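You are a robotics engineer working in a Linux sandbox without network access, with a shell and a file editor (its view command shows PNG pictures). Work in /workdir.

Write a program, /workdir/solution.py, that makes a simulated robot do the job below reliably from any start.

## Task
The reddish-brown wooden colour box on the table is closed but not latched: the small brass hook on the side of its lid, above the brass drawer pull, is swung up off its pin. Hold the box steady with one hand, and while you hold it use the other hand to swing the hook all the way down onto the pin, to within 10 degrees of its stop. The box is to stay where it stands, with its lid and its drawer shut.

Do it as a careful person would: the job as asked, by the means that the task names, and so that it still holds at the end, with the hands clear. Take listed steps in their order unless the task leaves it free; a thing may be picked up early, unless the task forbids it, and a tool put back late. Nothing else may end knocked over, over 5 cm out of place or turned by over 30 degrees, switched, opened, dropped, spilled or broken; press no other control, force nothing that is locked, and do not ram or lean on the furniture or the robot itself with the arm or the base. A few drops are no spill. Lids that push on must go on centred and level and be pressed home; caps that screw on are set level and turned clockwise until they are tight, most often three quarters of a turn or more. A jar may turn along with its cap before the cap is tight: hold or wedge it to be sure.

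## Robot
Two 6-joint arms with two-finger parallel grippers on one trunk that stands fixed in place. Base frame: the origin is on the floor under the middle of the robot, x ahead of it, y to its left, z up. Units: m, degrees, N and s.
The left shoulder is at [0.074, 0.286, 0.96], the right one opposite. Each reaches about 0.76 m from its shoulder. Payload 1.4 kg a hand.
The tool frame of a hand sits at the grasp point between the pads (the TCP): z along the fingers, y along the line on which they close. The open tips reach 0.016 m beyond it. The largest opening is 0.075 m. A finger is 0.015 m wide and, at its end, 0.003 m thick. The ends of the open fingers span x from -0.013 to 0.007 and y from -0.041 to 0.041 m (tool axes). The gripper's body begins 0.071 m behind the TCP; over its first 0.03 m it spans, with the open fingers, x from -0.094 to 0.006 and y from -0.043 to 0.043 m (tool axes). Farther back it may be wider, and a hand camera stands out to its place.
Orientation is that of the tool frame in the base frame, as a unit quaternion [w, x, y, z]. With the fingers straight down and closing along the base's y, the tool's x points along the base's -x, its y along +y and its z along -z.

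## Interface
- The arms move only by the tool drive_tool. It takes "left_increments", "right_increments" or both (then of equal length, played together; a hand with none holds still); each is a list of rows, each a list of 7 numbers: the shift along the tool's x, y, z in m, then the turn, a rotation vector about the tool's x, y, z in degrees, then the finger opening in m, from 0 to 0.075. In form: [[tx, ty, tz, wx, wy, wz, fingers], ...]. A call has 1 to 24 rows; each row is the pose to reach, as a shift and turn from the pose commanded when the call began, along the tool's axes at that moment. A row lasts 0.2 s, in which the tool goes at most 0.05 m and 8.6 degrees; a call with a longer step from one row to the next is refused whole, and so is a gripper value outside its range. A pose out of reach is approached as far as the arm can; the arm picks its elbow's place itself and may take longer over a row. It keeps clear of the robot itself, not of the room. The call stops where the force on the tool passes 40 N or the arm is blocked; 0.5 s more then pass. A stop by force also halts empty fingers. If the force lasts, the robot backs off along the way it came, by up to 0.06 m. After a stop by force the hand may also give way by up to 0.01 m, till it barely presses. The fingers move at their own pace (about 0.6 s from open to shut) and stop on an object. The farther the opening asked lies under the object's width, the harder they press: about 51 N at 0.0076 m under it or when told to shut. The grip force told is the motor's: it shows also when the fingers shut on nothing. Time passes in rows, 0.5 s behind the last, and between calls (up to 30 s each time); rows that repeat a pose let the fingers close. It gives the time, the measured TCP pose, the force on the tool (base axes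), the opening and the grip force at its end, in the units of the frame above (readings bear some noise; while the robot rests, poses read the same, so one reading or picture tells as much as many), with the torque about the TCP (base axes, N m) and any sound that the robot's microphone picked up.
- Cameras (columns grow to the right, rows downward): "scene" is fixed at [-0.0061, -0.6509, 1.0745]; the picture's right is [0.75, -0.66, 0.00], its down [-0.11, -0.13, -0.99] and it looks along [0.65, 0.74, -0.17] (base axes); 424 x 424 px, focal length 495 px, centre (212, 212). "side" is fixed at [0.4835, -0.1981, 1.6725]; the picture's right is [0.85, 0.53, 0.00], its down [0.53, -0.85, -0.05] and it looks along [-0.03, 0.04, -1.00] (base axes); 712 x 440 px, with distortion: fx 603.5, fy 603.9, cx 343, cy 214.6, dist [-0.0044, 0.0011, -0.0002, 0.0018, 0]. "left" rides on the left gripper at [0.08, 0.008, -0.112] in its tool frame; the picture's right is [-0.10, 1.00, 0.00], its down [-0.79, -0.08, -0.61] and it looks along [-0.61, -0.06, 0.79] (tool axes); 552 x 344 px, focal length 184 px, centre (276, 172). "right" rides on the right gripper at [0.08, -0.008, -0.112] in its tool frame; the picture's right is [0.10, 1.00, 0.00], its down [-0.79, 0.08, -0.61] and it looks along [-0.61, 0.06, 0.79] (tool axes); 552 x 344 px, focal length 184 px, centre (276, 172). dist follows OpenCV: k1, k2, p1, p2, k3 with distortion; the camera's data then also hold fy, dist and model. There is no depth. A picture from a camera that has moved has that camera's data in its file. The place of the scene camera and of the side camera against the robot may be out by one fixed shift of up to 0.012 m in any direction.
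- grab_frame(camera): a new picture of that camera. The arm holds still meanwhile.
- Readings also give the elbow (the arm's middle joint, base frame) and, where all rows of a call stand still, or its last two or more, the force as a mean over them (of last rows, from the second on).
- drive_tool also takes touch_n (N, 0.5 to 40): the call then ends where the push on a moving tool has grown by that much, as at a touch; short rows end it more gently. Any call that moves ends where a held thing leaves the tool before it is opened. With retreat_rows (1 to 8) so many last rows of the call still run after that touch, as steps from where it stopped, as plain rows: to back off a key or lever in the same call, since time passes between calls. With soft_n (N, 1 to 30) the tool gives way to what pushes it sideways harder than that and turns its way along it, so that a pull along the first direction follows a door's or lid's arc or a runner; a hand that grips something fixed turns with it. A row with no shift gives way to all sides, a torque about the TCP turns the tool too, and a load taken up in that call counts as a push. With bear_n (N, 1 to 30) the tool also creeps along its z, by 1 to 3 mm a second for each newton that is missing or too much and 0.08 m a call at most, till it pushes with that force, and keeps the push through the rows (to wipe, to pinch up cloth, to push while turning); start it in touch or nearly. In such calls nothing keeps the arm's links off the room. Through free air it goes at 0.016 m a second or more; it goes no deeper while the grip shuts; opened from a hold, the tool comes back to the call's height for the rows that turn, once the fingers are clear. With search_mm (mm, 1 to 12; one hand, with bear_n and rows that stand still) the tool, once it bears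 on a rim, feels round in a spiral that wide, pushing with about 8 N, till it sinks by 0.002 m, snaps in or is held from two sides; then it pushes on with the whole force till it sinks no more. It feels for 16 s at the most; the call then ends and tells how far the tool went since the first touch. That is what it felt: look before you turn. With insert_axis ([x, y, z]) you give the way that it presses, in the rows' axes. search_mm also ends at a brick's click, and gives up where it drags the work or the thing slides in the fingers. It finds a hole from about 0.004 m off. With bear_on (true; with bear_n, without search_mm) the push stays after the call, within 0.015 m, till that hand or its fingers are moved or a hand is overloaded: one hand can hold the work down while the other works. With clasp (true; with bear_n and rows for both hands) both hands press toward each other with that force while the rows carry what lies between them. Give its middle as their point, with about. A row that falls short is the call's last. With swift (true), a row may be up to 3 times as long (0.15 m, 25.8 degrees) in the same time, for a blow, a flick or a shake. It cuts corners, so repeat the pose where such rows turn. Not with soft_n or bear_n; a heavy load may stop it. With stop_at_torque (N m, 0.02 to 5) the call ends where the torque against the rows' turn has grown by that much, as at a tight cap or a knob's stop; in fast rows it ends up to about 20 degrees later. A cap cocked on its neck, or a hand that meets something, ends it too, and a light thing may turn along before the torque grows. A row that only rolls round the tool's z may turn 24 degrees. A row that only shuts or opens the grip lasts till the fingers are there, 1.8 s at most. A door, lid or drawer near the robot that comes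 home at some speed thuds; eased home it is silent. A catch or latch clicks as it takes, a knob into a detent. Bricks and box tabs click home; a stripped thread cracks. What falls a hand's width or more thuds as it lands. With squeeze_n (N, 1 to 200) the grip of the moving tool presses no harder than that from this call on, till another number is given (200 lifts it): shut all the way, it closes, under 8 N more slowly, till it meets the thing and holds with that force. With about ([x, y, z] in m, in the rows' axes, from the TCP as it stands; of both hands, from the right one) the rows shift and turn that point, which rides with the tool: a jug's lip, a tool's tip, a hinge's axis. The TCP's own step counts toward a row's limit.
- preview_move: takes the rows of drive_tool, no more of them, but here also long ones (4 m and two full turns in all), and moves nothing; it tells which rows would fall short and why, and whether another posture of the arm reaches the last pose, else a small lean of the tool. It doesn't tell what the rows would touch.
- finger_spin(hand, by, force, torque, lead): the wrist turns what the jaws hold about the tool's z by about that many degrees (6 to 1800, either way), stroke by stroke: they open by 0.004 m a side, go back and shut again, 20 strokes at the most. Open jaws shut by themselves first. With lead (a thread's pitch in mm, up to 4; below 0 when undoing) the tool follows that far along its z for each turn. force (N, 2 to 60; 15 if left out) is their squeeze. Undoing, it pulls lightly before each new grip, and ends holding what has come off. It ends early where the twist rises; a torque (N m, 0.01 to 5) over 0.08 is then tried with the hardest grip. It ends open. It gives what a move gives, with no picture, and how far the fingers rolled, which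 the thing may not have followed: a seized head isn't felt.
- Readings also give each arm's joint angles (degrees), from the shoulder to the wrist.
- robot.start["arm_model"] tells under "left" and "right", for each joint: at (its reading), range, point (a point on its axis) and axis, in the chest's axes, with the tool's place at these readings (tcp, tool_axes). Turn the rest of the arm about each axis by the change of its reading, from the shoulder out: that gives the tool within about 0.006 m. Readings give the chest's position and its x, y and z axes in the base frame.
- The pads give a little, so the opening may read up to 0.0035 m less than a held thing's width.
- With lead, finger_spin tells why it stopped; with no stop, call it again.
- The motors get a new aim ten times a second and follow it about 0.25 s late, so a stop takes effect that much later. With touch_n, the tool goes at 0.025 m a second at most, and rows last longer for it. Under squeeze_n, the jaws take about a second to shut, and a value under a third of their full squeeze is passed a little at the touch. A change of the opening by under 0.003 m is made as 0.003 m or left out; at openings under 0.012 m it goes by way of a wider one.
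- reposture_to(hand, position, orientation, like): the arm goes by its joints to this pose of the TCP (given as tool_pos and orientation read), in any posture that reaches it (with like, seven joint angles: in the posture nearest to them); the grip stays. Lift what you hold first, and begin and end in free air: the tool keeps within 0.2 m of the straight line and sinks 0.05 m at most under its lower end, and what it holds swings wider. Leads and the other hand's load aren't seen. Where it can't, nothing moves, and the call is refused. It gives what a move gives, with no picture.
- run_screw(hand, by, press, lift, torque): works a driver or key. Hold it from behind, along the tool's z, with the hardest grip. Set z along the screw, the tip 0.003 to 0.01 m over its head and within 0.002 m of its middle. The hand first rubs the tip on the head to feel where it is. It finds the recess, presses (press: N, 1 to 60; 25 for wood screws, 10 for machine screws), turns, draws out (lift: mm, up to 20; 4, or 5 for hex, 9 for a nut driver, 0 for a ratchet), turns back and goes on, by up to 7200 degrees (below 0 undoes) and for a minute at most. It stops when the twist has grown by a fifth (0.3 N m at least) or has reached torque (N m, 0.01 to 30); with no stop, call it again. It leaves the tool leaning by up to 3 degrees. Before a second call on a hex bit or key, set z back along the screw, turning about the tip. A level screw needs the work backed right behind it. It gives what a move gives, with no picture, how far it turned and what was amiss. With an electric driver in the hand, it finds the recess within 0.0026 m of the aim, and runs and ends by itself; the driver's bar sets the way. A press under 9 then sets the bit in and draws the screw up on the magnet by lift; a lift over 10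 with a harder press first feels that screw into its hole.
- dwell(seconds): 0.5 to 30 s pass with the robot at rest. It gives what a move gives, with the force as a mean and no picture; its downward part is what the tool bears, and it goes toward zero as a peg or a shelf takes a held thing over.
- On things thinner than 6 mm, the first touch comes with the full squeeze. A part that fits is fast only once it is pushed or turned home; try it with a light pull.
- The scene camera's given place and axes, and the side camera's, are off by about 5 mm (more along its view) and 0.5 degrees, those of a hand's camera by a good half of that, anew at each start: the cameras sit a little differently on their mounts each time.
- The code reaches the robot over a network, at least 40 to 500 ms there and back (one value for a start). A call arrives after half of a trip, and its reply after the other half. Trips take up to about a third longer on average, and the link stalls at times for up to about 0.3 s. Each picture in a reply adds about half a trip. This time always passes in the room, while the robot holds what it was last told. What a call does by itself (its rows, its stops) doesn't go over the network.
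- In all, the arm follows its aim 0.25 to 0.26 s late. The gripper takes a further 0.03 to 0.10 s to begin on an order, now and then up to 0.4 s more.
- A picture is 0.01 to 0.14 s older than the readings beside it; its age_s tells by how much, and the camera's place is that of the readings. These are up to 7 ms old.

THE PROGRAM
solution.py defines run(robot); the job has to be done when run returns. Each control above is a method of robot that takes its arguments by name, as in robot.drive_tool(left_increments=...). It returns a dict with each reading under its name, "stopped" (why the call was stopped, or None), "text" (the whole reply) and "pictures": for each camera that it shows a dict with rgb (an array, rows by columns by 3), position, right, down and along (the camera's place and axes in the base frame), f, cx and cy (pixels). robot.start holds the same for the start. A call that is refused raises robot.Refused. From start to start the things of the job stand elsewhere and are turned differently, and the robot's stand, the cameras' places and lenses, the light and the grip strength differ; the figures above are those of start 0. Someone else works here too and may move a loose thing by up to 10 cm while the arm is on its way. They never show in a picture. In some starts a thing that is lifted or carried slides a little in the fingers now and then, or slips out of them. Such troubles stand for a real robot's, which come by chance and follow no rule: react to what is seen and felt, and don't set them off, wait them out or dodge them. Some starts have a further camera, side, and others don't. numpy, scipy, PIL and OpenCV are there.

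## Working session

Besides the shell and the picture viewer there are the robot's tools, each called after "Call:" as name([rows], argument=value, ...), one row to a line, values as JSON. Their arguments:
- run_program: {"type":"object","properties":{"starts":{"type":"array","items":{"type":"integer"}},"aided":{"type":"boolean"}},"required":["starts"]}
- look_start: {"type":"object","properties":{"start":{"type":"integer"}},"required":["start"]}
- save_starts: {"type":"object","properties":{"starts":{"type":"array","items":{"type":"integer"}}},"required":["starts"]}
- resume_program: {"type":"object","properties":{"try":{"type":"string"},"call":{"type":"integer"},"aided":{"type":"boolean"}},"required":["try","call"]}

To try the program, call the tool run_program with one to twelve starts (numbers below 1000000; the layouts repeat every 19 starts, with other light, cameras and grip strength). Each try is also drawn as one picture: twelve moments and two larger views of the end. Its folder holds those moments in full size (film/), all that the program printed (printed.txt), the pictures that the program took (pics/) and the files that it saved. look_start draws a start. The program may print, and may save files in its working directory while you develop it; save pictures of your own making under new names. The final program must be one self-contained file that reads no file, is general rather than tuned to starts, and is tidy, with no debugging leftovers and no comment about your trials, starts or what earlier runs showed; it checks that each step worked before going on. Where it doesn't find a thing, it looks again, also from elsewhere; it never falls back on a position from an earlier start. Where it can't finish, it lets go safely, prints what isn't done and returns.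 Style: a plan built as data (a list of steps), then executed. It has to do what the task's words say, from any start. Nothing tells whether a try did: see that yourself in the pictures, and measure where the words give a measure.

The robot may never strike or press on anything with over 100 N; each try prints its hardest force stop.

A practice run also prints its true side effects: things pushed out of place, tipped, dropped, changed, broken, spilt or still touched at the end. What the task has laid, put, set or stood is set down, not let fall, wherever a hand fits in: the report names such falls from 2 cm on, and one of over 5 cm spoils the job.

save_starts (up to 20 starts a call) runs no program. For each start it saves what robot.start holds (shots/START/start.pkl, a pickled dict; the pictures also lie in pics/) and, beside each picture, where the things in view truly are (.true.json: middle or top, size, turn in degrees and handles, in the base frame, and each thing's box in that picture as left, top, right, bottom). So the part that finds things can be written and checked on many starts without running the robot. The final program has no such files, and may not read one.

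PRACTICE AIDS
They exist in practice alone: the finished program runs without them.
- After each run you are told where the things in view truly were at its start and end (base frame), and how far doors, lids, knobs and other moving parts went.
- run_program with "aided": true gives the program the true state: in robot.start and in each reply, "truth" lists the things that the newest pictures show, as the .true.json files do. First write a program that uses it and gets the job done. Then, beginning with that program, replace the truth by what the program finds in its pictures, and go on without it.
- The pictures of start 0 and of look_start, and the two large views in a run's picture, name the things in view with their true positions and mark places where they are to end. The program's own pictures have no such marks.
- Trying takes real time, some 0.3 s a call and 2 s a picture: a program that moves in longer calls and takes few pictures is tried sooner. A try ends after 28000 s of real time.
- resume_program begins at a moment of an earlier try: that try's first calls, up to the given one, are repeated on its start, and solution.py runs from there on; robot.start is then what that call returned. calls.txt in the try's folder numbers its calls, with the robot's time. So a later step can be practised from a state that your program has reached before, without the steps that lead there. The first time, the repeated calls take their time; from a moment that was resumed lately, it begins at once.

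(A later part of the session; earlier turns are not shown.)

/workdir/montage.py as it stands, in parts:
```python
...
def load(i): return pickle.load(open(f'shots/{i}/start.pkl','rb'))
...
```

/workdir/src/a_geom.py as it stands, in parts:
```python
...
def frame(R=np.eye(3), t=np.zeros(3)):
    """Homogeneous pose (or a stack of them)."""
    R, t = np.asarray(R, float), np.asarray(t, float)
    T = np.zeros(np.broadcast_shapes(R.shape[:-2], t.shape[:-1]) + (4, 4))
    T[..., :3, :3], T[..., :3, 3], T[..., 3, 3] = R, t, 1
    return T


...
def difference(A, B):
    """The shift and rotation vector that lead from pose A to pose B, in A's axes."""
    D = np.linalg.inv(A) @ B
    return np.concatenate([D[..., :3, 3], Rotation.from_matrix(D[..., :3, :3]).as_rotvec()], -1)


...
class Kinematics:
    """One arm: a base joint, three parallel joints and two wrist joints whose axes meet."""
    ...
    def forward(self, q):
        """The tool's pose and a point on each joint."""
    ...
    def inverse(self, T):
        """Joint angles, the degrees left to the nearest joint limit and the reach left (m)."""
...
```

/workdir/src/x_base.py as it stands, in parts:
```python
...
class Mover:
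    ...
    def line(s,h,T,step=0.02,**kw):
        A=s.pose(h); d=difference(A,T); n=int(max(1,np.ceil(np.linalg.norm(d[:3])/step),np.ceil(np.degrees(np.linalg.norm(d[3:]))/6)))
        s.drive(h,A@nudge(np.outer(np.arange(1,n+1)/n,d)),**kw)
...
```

```bash
cd /workdir; cat > plot.py <<'E'
import numpy as np,cv2
COL=[(0,0,220),(0,150,0),(220,0,0),(0,150,200),(200,0,200),(150,150,0),(0,0,0)]
def panel(series,title='',w=800,h=220,x=None,dots=True):
    im=np.full((h,w,3),255,np.uint8); A=np.concatenate([np.ravel(s) for s in series]); lo,hi=np.nanmin(A),np.nanmax(A); m=(hi-lo)*.08+1e-9; lo-=m;hi+=m
    Y=lambda v:int(h-1-(v-lo)/(hi-lo)*(h-1))
    st=10**np.floor(np.log10((hi-lo)/2)); st*= (2 if (hi-lo)/st>10 else 1)
    for v in np.arange(np.ceil(lo/st)*st,hi,st): cv2.line(im,(35,Y(v)),(w,Y(v)),(225,225,225) if abs(v)>1e-9 else (150,150,150)); cv2.putText(im,'%g'%round(v,3),(0,Y(v)+4),0,.4,(0,0,0))
    for k,s in enumerate(series):
        xs=np.arange(len(s)) if x is None else np.array(x); P=[(int(40+(a-xs.min())/(np.ptp(xs)+1e-9)*(w-50)),Y(v)) for a,v in zip(xs,s)]
        cv2.polylines(im,[np.array(P)],False,COL[k%7],1,cv2.LINE_AA)
        if dots:
            for p in P: cv2.circle(im,p,2,COL[k%7],-1)
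    cv2.putText(im,title,(45,14),0,.5,(0,0,0)); cv2.rectangle(im,(0,0),(w-1,h-1),(0,0,0)); return im
E
cat > t3.py <<'E'
import pickle
from plot import *
exec(open('src/a_geom.py').read())
cols=[]
for i in (8,4):
    s=pickle.load(open(f'runs/006_start{i}/log.pkl','rb'))[0][2]; K=Kinematics(s,'right')
    rec=pickle.load(open(f'runs/006_start{i}/rec.pkl','rb'))
    C=np.array([c for c,r in rec]); qc=K.inverse(C)[0]
    P=np.array([frame(Rotation.from_quat(np.roll(r['right_orientation'],-1)).as_matrix(),r['right_tool_pos']) for c,r in rec]); qm=K.inverse(P)[0]
    qr=np.array([r['right_joint angles'] for c,r in rec])[:,Kinematics.JOINTS]
    F=np.array([r['right_force'] for c,r in rec]); print(qr[0], np.abs(qr-qm).max(0).round(2), np.diff([r['time'] for c,r in rec])[5:12])
    cols.append(np.vstack([panel(list((C[:,:3,3]-C[0,:3,3]).T*1e3),'cmd xyz (r,g,b)',h=150),panel(list((P[:,:3,3]-C[:,:3,3]).T*1e3),'meas-cmd'),panel(list((qc-qc[0]).T),'q cmd'),panel(list((qm-qc).T),'q meas - q cmd',h=300),panel(list(F.T),'force',h=180)]))
cv2.imwrite('dbg/a.png',np.hstack(cols))
E
python3 t3.py
```

```text
[ 31.5  46.8  83.1  21.2 114.5 -68.8] [0.08 0.15 0.21 0.31 0.13 0.15] [0.7 0.9 0.7 1.  0.8 0.8 0.8]
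[-1.7 50.7 71.8 25.9 63.2 21. ] [0.06 0.16 0.27 0.24 0.12 0.11] [0.8 0.9 0.9 1.2 0.9 0.8 0.9]
```

View /workdir/dbg/a.png

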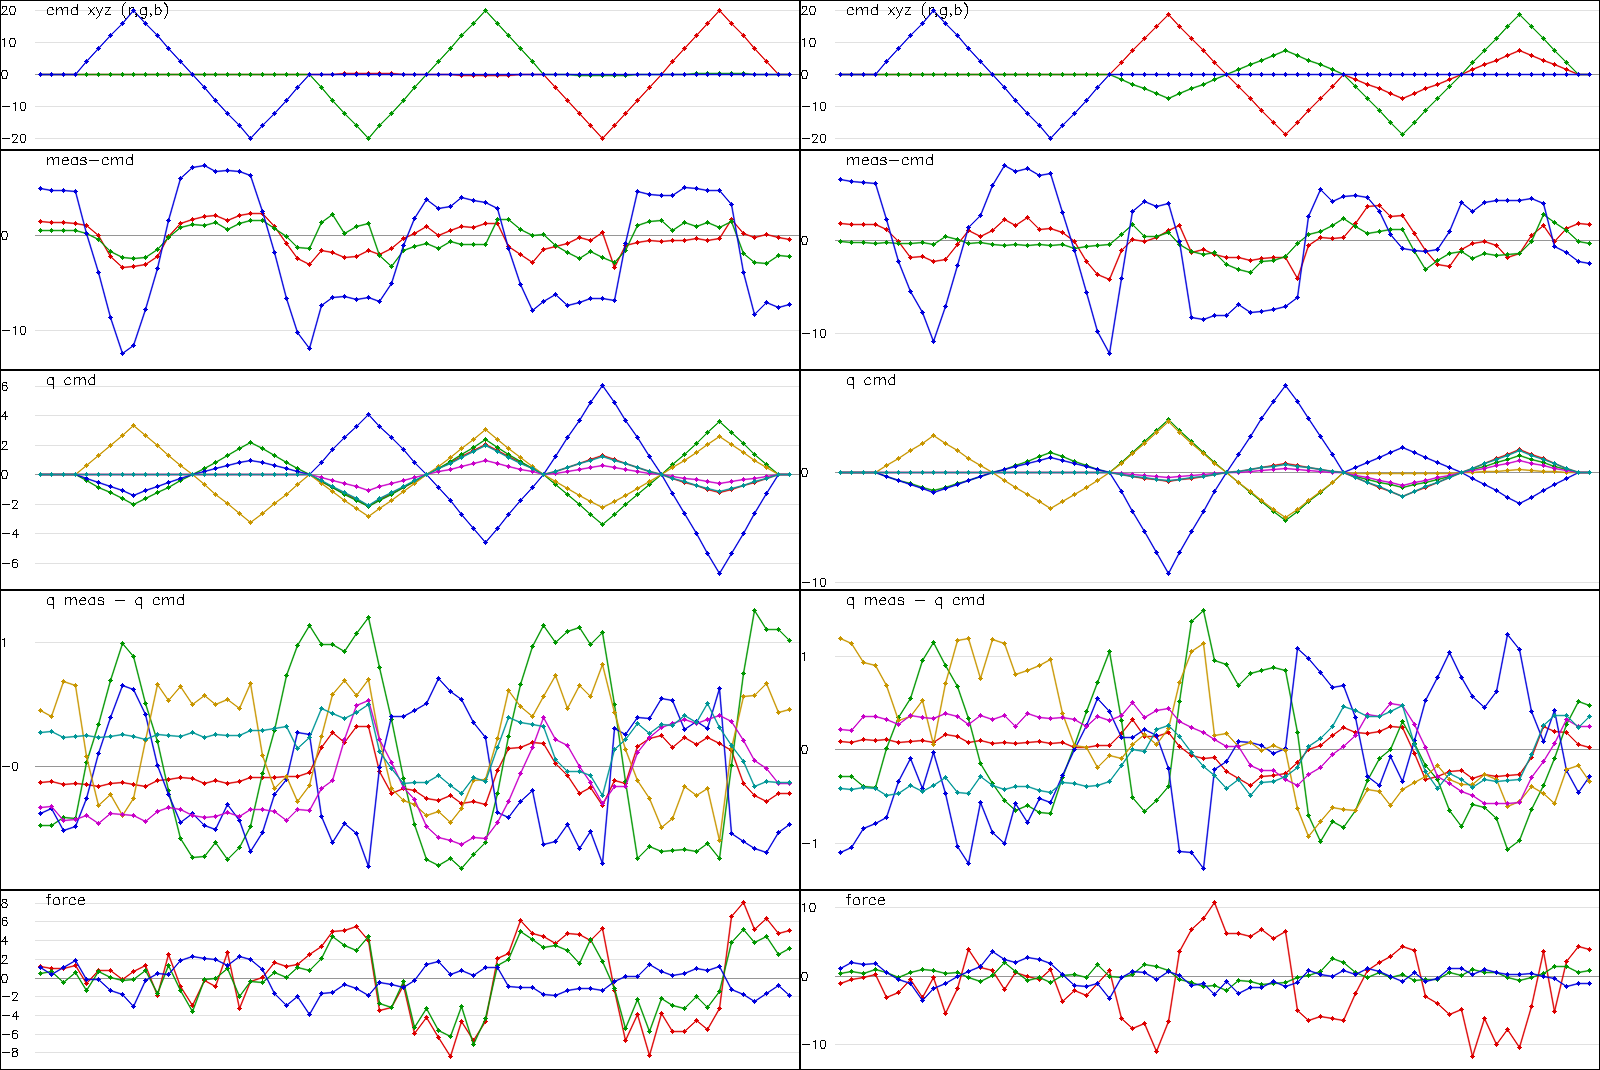

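```bash
cd /workdir; cat > t4.py <<'E'
import pickle
exec(open('src/a_geom.py').read())
def jac(K,q):
    T=K.forward(q)[0]; Ts=K.forward(q+np.eye(6)*0.01)[0]
    d=difference(T,Ts)/np.radians(0.01); return np.hstack([d[:,:3]@T[:3,:3].T,d[:,3:]@T[:3,:3].T]).T
for i in (8,4):
    s=pickle.load(open(f'runs/006_start{i}/log.pkl','rb'))[0][2]; K=Kinematics(s,'right')
    rec=pickle.load(open(f'runs/006_start{i}/rec.pkl','rb'))
    C=np.array([c for c,r in rec]); qc=K.inverse(C)[0]
    qr=np.array([r['right_joint angles'] for c,r in rec])[:,Kinematics.JOINTS]
    tau=np.array([jac(K,q).T@np.r_[r['right_force'],r['right_torque']] for q,(c,r) in zip(qr,rec)])
    e=np.radians(qr-qc)
    for j in range(6):
        a,b=np.polyfit(e[:,j],tau[:,j],1); print(i,j,'kp',round(a,1),'b',round(b,2),'corr',np.corrcoef(e[:,j],tau[:,j])[0,1].round(2),'lag pct',np.degrees(np.percentile(e[:,j],[3,15,85,97])).round(2),'tau',np.percentile(tau[:,j],[10,90]).round(2))
    J=jac(K,qr[0]); print((J[:3]@np.diag(1/np.array([80,80,80,10,10,10.]))@J[:3].T*1e3).round(2))
    print(np.c_[qc[4:24,1:4]-qc[0,1:4],qr[4:24,1:4]-qc[0,1:4]].round(2).T)
E
python3 t4.py
```

```text
8 0 kp 80.3 b 0.0 corr 0.3 lag pct [-0.27 -0.21  0.19  0.28] tau [-1.19  1.07]
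8 1 kp 12.9 b 0.04 corr 0.27 lag pct [-0.71 -0.66  1.05  1.16] tau [-0.72  0.89]
8 2 kp 136.4 b 0.22 corr 0.8 lag pct [-0.66 -0.58  0.42  0.6 ] tau [-1.57  1.74]
8 3 kp -88.5 b 0.23 corr -0.69 lag pct [-0.45 -0.29  0.56  0.62] tau [-1.05  1.12]
8 4 kp -14.9 b -0.05 corr -0.21 lag pct [-0.55 -0.39  0.31  0.48] tau [-0.54  0.52]
8 5 kp 2.9 b -0.01 corr 0.06 lag pct [-0.13 -0.09  0.4   0.47] tau [-0.2   0.23]
[[4.2  0.68 3.4 ]
 [0.68 6.52 0.57]
 [3.4  0.57 6.1 ]]
[[-0.42 -0.82 -1.22 -1.61 -1.99 -1.61 -1.22 -0.82 -0.42  0.    0.42  0.86
   1.3   1.75  2.21  1.75  1.3   0.86  0.42  0.  ]
 [-0.25 -0.51 -0.78 -1.07 -1.38 -1.07 -0.78 -0.51 -0.25  0.    0.23  0.45
   0.65  0.83  1.    0.83  0.65  0.45  0.23  0.  ]
 [ 0.66  1.33  2.    2.68  3.37  2.68  2.    1.33  0.66  0.   -0.65 -1.3
  -1.95 -2.58 -3.21 -2.58 -1.95 -1.3  -0.65  0.  ]
 [-0.38 -0.48 -0.48 -0.58 -1.18 -1.08 -1.08 -1.08 -0.98 -0.68 -0.28  0.22
   0.62  1.12  1.72  1.62  1.62  1.62  1.42  1.12]
 [-0.38 -0.38 -0.48 -0.48 -0.58 -0.58 -0.68 -0.58 -0.58 -0.38 -0.28 -0.08
   0.22  0.42  0.42  0.42  0.42  0.42  0.42  0.32]
 [ 0.72  1.02  1.82  2.32  2.92  2.82  2.42  1.72  1.22  0.52 -0.08 -0.78
  -1.38 -2.18 -2.68 -2.58 -2.18 -1.48 -0.88 -0.28]]
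4 0 kp 67.1 b 0.19 corr 0.28 lag pct [-0.32 -0.24  0.15  0.26] tau [-0.85  1.14]
4 1 kp 8.7 b 0.09 corr 0.13 lag pct [-0.91 -0.66  0.87  1.14] tau [-0.99  1.03]
4 2 kp 80.5 b 0.38 corr 0.63 lag pct [-1.12 -0.86  0.68  1.04] tau [-1.4   1.86]
4 3 kp -30.9 b 0.26 corr -0.33 lag pct [-0.65 -0.51  0.96  1.05] tau [-1.07  1.32]
4 4 kp 14.5 b -0.08 corr 0.22 lag pct [-0.5  -0.28  0.33  0.42] tau [-0.48  0.46]
4 5 kp 6.6 b 0.01 corr 0.48 lag pct [-0.4  -0.39  0.29  0.41] tau [-0.1   0.07]
[[ 5.64 -1.24  3.19]
 [-1.24  5.87  1.07]
 [ 3.19  1.07  5.89]]
[[-0.34 -0.67 -0.99 -1.3  -1.6  -1.3  -0.99 -0.67 -0.34  0.    0.35  0.71
   1.08  1.46  1.85  1.46  1.08  0.71  0.35  0.  ]
 [-0.33 -0.68 -1.04 -1.42 -1.82 -1.42 -1.04 -0.68 -0.33  0.    0.31  0.61
   0.88  1.15  1.39  1.15  0.88  0.61  0.31  0.  ]
 [ 0.67  1.35  2.03  2.73  3.42  2.73  2.03  1.35  0.67  0.   -0.66 -1.32
  -1.97 -2.61 -3.24 -2.61 -1.97 -1.32 -0.66  0.  ]
 [-0.38 -0.38 -0.38 -0.48 -0.48 -0.38 -0.38 -0.38 -0.38 -0.38 -0.08  0.12
   0.52  0.82  1.12  1.22  1.12  1.12  1.12  1.12]
 [-0.86 -0.86 -1.16 -1.66 -1.96 -1.96 -1.86 -1.66 -1.06 -0.86 -0.86 -0.06
   0.04  0.64  0.84  0.84  0.84  0.74  0.74  0.34]
 [ 1.16  1.56  2.26  3.06  3.56  3.46  2.96  2.36  1.66  1.16  0.56 -0.44
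  -1.04 -1.64 -2.34 -2.24 -1.84 -1.14 -0.84 -0.04]]
```

```bash
cd /workdir; cat > m2.py <<'E'
import pickle,numpy as np,cv2
rows=[]
for i in (0,3,4,7,10,11,12,14):
    L=pickle.load(open(f'runs/005_start{i}/log.pkl','rb'))
    P=[list(r['pictures'].values())[0]['rgb'] for n,kw,r in L if n=='grab_frame' and kw['camera']!='scene']
    P=[P[k] if k<len(P) else P[0]*0 for k in (0,1,2,3,5)]
    rows.append(np.hstack([cv2.resize(p,None,fx=0.62,fy=0.62,interpolation=cv2.INTER_AREA) for p in P]))
cv2.imwrite('dbg/a.png',np.vstack(rows)[:,:,::-1])
E
python3 m2.py
```

```text
(no output)
```

View /workdir/dbg/a.png

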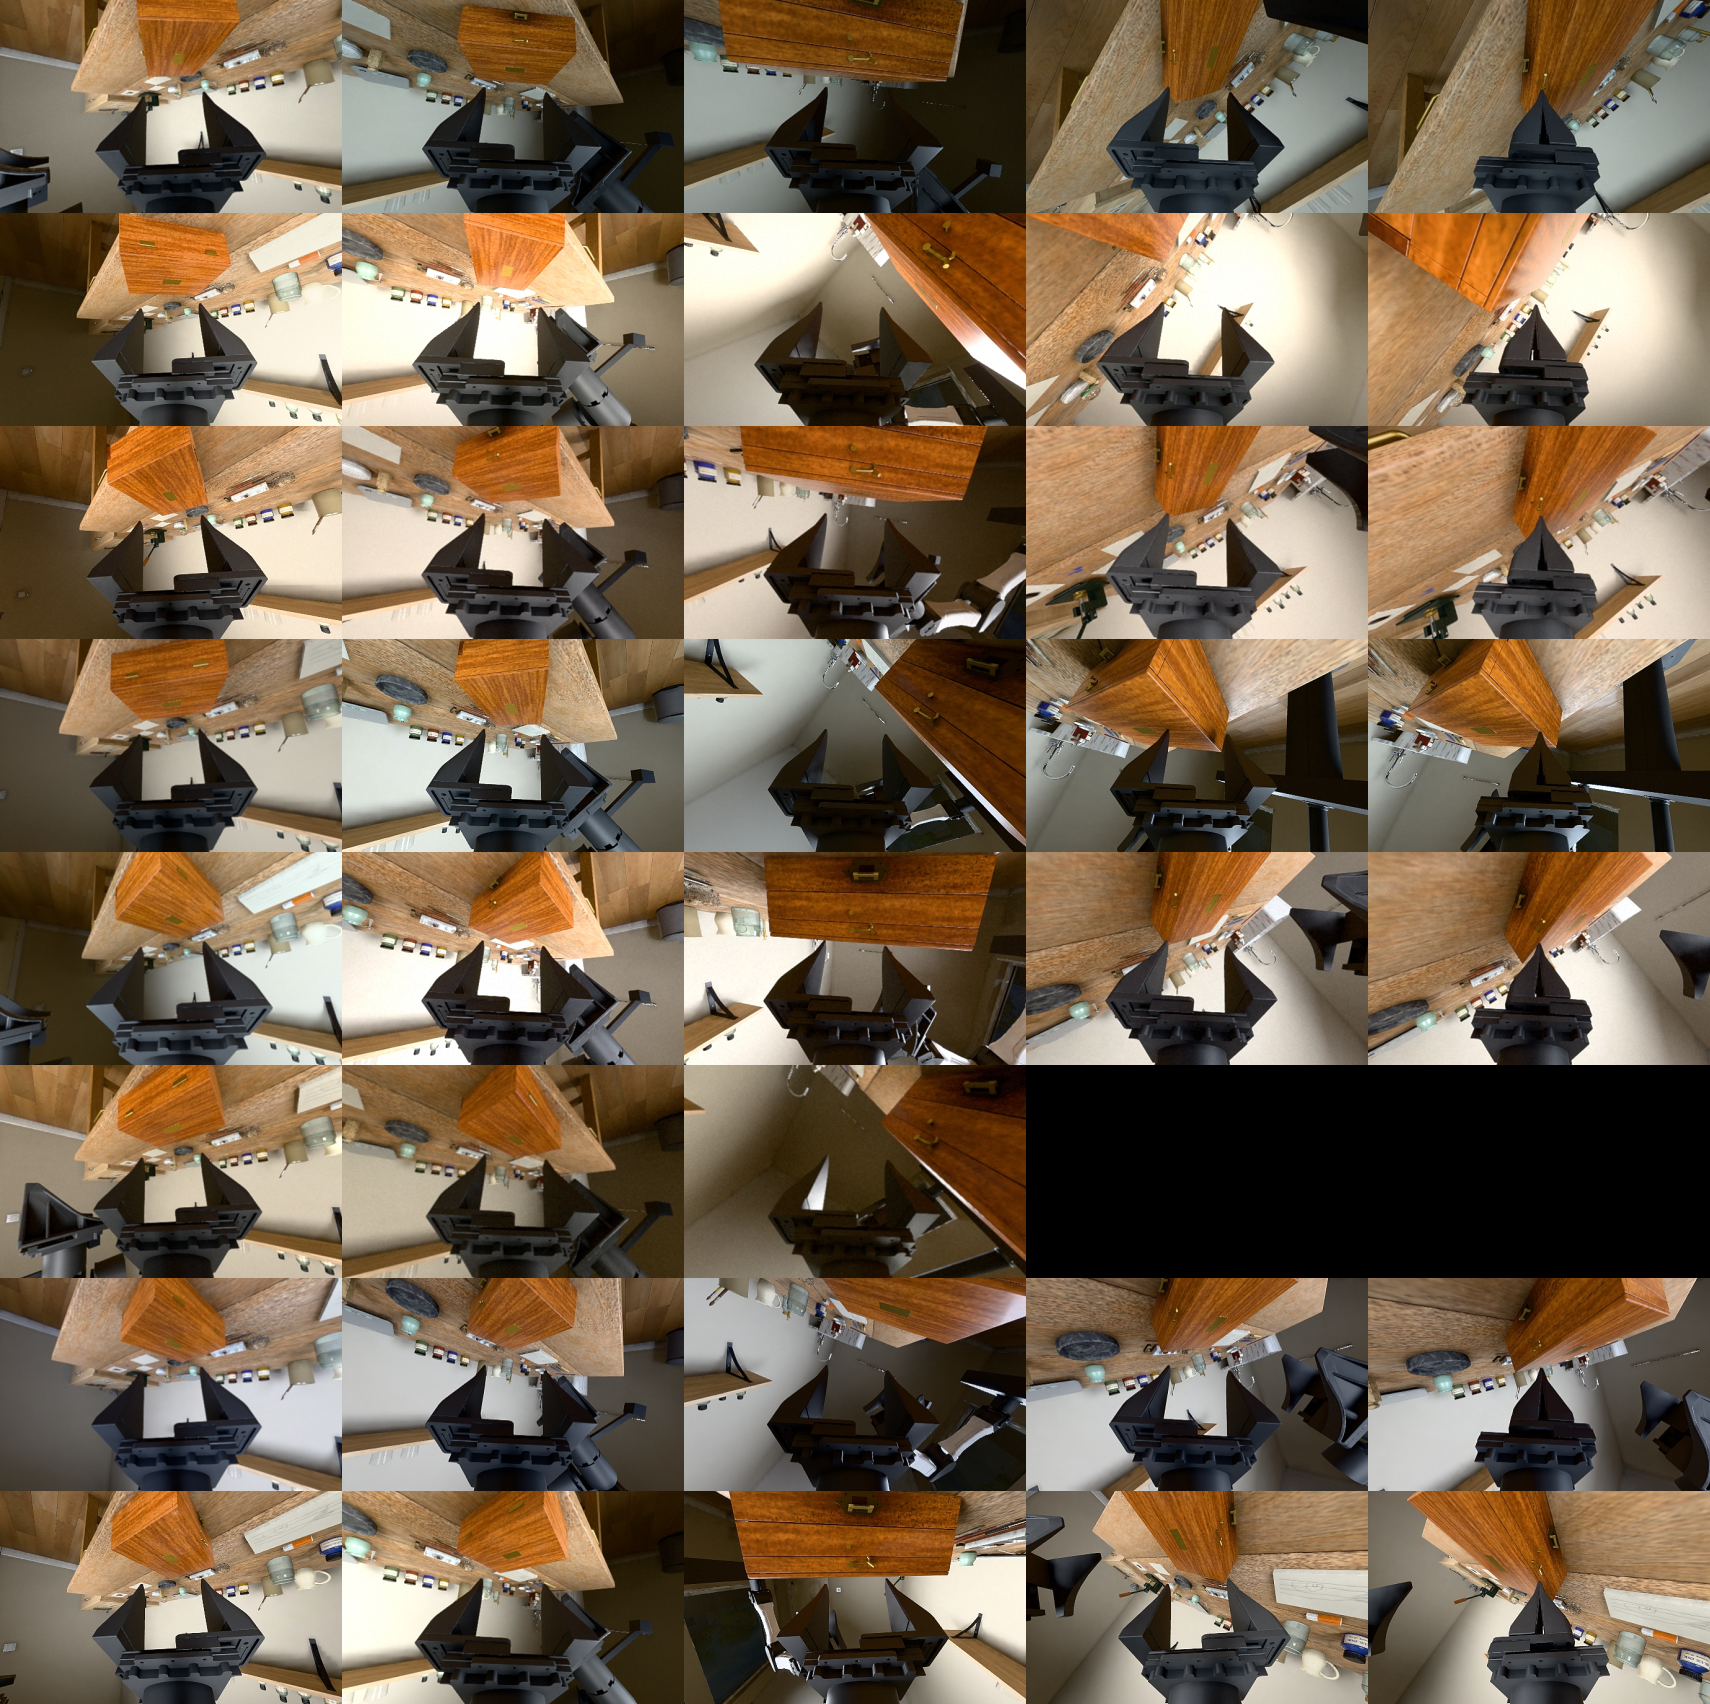

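```bash
cd /workdir; ls; ls src runs; cat src/a_geom.py
```

```text
__pycache__
ba0.py
dbg
ex.py
feas.py
feas2.py
grid.py
kin.py
m2.py
montage.py
pics
plot.py
runs
shots
solution.py
src
start0
t1.py
t2.py
t3.py
t4.py
truth.pkl
up.py
z.py
runs:
002_start8
003_start16
004_start16
005_start0
005_start10
005_start11
005_start12
005_start14
005_start16
005_start2
005_start3
005_start4
005_start5
005_start7
005_start8
006_start4
006_start8

src:
a_geom.py
dev.py
x_base.py
x_collect.py
x_id.py
import itertools

import cv2
import numpy as np
from scipy.spatial.transform import Rotation

MM = 1e-3
X, Y, Z = np.eye(3)
HANDS = ("left", "right")

# ---------------------------------------------------------------- the box
# Box frame: origin under its middle, x to the right of someone who faces the hook, y to the back, z up.
HALF = np.array([103.5, 75.0]) * MM
TOP = 77.5 * MM
FACE = -HALF[1]
PIVOT = np.array([10 * MM, FACE, 66 * MM])

# ---------------------------------------------------------------- the hand
OPEN = 0.075
# Sections through a finger in the tool frame: z, x of its sloping side, x of its flat side, thickness.
FINGER = np.array([[16, -3, 7, 1.7], [6, -13, 7, 3.8], [-7, -26, 7, 7.5], [-20, -38, 7, 13], [-33, -51, 7, 18],
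                   [-45, -70, 7, 22], [-52, -94, 7, 22], [-67, -94, 7, 22]]) * MM
# Balls that cover a finger (y counts from its pad) and the rest of the hand: x, y, z, radius.
FINGER_BALLS = np.array([[1, 1, 10, 8], [-7, 3, -5, 15], [-14, 8, -27, 23], [-12, 11, -52, 23], [-45, 11, -47, 24],
                         [-76, 11, -58, 21]]) * MM
PALM_BALLS = np.array([[-17, -21, -78, 28], [-17, 21, -78, 28], [-69, -21, -82, 30], [-69, 21, -82, 30]]) * MM
WRIST_BALLS = np.array([[-44, 0, -115, 35], [-44, 0, -160, 40], [5, 0, -117, 10], [25, 0, -117, 10],
                        [45, 0, -117, 10], [80, 0, -113, 23]]) * MM


# ---------------------------------------------------------------- geometry
def unit(v):
    v = np.asarray(v, float)
    return v / np.linalg.norm(v, axis=-1, keepdims=True)


def turn(axis, degrees):
    """Rotation matrix (or a stack of them) about one axis."""
    return Rotation.from_rotvec(np.multiply.outer(np.radians(degrees), unit(axis))).as_matrix()


def rotate(R, v):
    return np.einsum("...ij,...j->...i", R, v)


def angle_about(axis, a, b):
    a, b = (v - np.multiply.outer(v @ axis, axis) for v in (a, b))
    return np.degrees(np.arctan2(np.cross(a, b) @ axis, np.sum(a * b, -1)))


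def frame(R=np.eye(3), t=np.zeros(3)):
    """Homogeneous pose (or a stack of them)."""
    R, t = np.asarray(R, float), np.asarray(t, float)
    T = np.zeros(np.broadcast_shapes(R.shape[:-2], t.shape[:-1]) + (4, 4))
    T[..., :3, :3], T[..., :3, 3], T[..., 3, 3] = R, t, 1
    return T


def shifted(T, by):
    return frame(T[..., :3, :3], T[..., :3, 3] + by)


def place(T, points):
    """Points (n, 3) carried by a pose or by each pose of a stack."""
    return points @ np.swapaxes(T[..., :3, :3], -1, -2) + T[..., None, :3, 3]


def nudge(step):
    """The pose for a shift (m) and a rotation vector (rad)."""
    return frame(Rotation.from_rotvec(step[..., 3:]).as_matrix(), step[..., :3])


def difference(A, B):
    """The shift and rotation vector that lead from pose A to pose B, in A's axes."""
    D = np.linalg.inv(A) @ B
    return np.concatenate([D[..., :3, 3], Rotation.from_matrix(D[..., :3, :3]).as_rotvec()], -1)


def grid(*axes):
    return np.array(list(itertools.product(*axes)), float)


def box_distance(points):
    """Signed distance from the box of points in its frame."""
    d = np.concatenate([np.abs(points[..., :2]) - HALF, points[..., 2:3] - TOP], -1)
    return np.linalg.norm(np.maximum(d, 0), axis=-1) + np.minimum(d.max(-1), 0)


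def finger_points(side, opening, depths):
    """The four corners of a finger's sections at these tool z."""
    far, near, thick = (np.interp(-depths, -FINGER[:, 0], FINGER[:, k]) for k in (1, 2, 3))
    corners = [np.stack([x, side * (opening / 2 + t), depths], -1) for x in (far, near) for t in (0 * thick, thick)]
    return np.stack(corners, 1).reshape(-1, 3)


def hand_balls(opening):
    one = FINGER_BALLS + [0, opening / 2, 0, 0]
    return np.vstack([one, one * [1, -1, 1, 1], PALM_BALLS, WRIST_BALLS])


def ball_gap(a, b):
    """Least gap between two sets of balls (or stacks of such sets)."""
    apart = np.linalg.norm(a[..., :, None, :3] - b[..., None, :, :3], axis=-1)
    return (apart - a[..., :, None, 3] - b[..., None, :, 3]).min((-1, -2))


def room_gap(balls, box):
    """Least gap between balls and the box or the plane of the table under it."""
    p = (balls[..., :3] - box[:3, 3]) @ box[:3, :3]
    return (np.minimum(box_distance(p), p[..., 2] - 10 * MM) - balls[..., 3]).min(-1)


class Kinematics:
    """One arm: a base joint, three parallel joints and two wrist joints whose axes meet."""
    JOINTS = [0, 1, 3, 4, 5, 6]

    def __init__(self, start, hand):
        model, chest = start["arm_model"][hand], frame(np.transpose(start["chest axes"]), start["chest position"])
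        self.at, self.range, points, axes = (np.array(model[k])[self.JOINTS] for k in ("at", "range", "point", "axis"))
        self.points, self.axes = place(chest, points), unit(axes @ chest[:3, :3].T)
        self.tool = chest @ frame(Rotation.from_matrix(np.transpose(model["tool_axes"])).as_matrix(), model["tcp"])
        self.wrist = self.points[5] + self.axes[5] * ((self.points[4] - self.points[5]) @ self.axes[5])

    def forward(self, q):
        """The tool's pose and a point on each joint."""
        T, joints = frame(t=np.zeros(q.shape[:-1] + (3,))), []
        for i, (point, axis) in enumerate(zip(self.points, self.axes)):
            joints.append(place(T, point[None])[..., 0, :])
            R = turn(axis, q[..., i] - self.at[i])
            T = T @ frame(R, point - R @ point)
        return T @ self.tool, joints

    def inverse(self, T):
        """Joint angles, the degrees left to the nearest joint limit and the reach left (m)."""
        p, ax, pitch_axis = self.points, self.axes, self.axes[1]
        G = T @ np.linalg.inv(self.tool)
        wrist = place(G, self.wrist[None])[..., 0, :]
        base = angle_about(ax[0], self.wrist - p[0], wrist - p[0])
        back = turn(ax[0], -base)
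        R, wrist = back @ G[..., :3, :3], p[0] + rotate(back, wrist - p[0])
        pitch = angle_about(pitch_axis, ax[5], R @ ax[5])
        upper, fore = p[2] - p[1], p[3] - p[2]
        span = wrist - turn(pitch_axis, pitch) @ (self.wrist - p[3]) - p[1]
        a, b, c = (np.linalg.norm(v, axis=-1) for v in (upper, fore, span))
        bend = np.degrees(np.arccos(np.clip((c * c - a * a - b * b) / (2 * a * b), -1, 1)))
        elbow = bend - angle_about(pitch_axis, upper, fore)
        shoulder = angle_about(pitch_axis, upper + turn(pitch_axis, elbow) @ fore, span)
        R = turn(pitch_axis, -pitch) @ R
        yaw = angle_about(ax[4], ax[5], R @ ax[5])
        roll = angle_about(ax[5], ax[4], turn(ax[4], -yaw) @ R @ ax[4])
        middle = self.range.mean(1)
        q = self.at + np.stack([base, shoulder, elbow, pitch - shoulder - elbow, yaw, roll], -1)
        q = (q - middle + 180) % 360 - 180 + middle
        return q, np.minimum(q - self.range[:, 0], self.range[:, 1] - q).min(-1), a + b - c

    def balls(self, q, opening):
        """Balls that cover the hand and the arm."""
        T, j = self.forward(q)
        hand = hand_balls(opening)
        links = [j[4], j[3]] + [a + (b - a) * s for a, b in ((j[2], j[3]), (j[1], j[2])) for s in (0.2, 0.4, 0.6, 0.8)]
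        centres = np.concatenate([place(T, hand[:, :3]), np.stack(links + [j[2]], -2)], -2)
        radii = np.r_[hand[:, 3], 0.042, 0.05, np.full(9, 0.045)]
        return np.concatenate([centres, np.broadcast_to(radii[:, None], centres.shape[:-1] + (1,))], -1)
```

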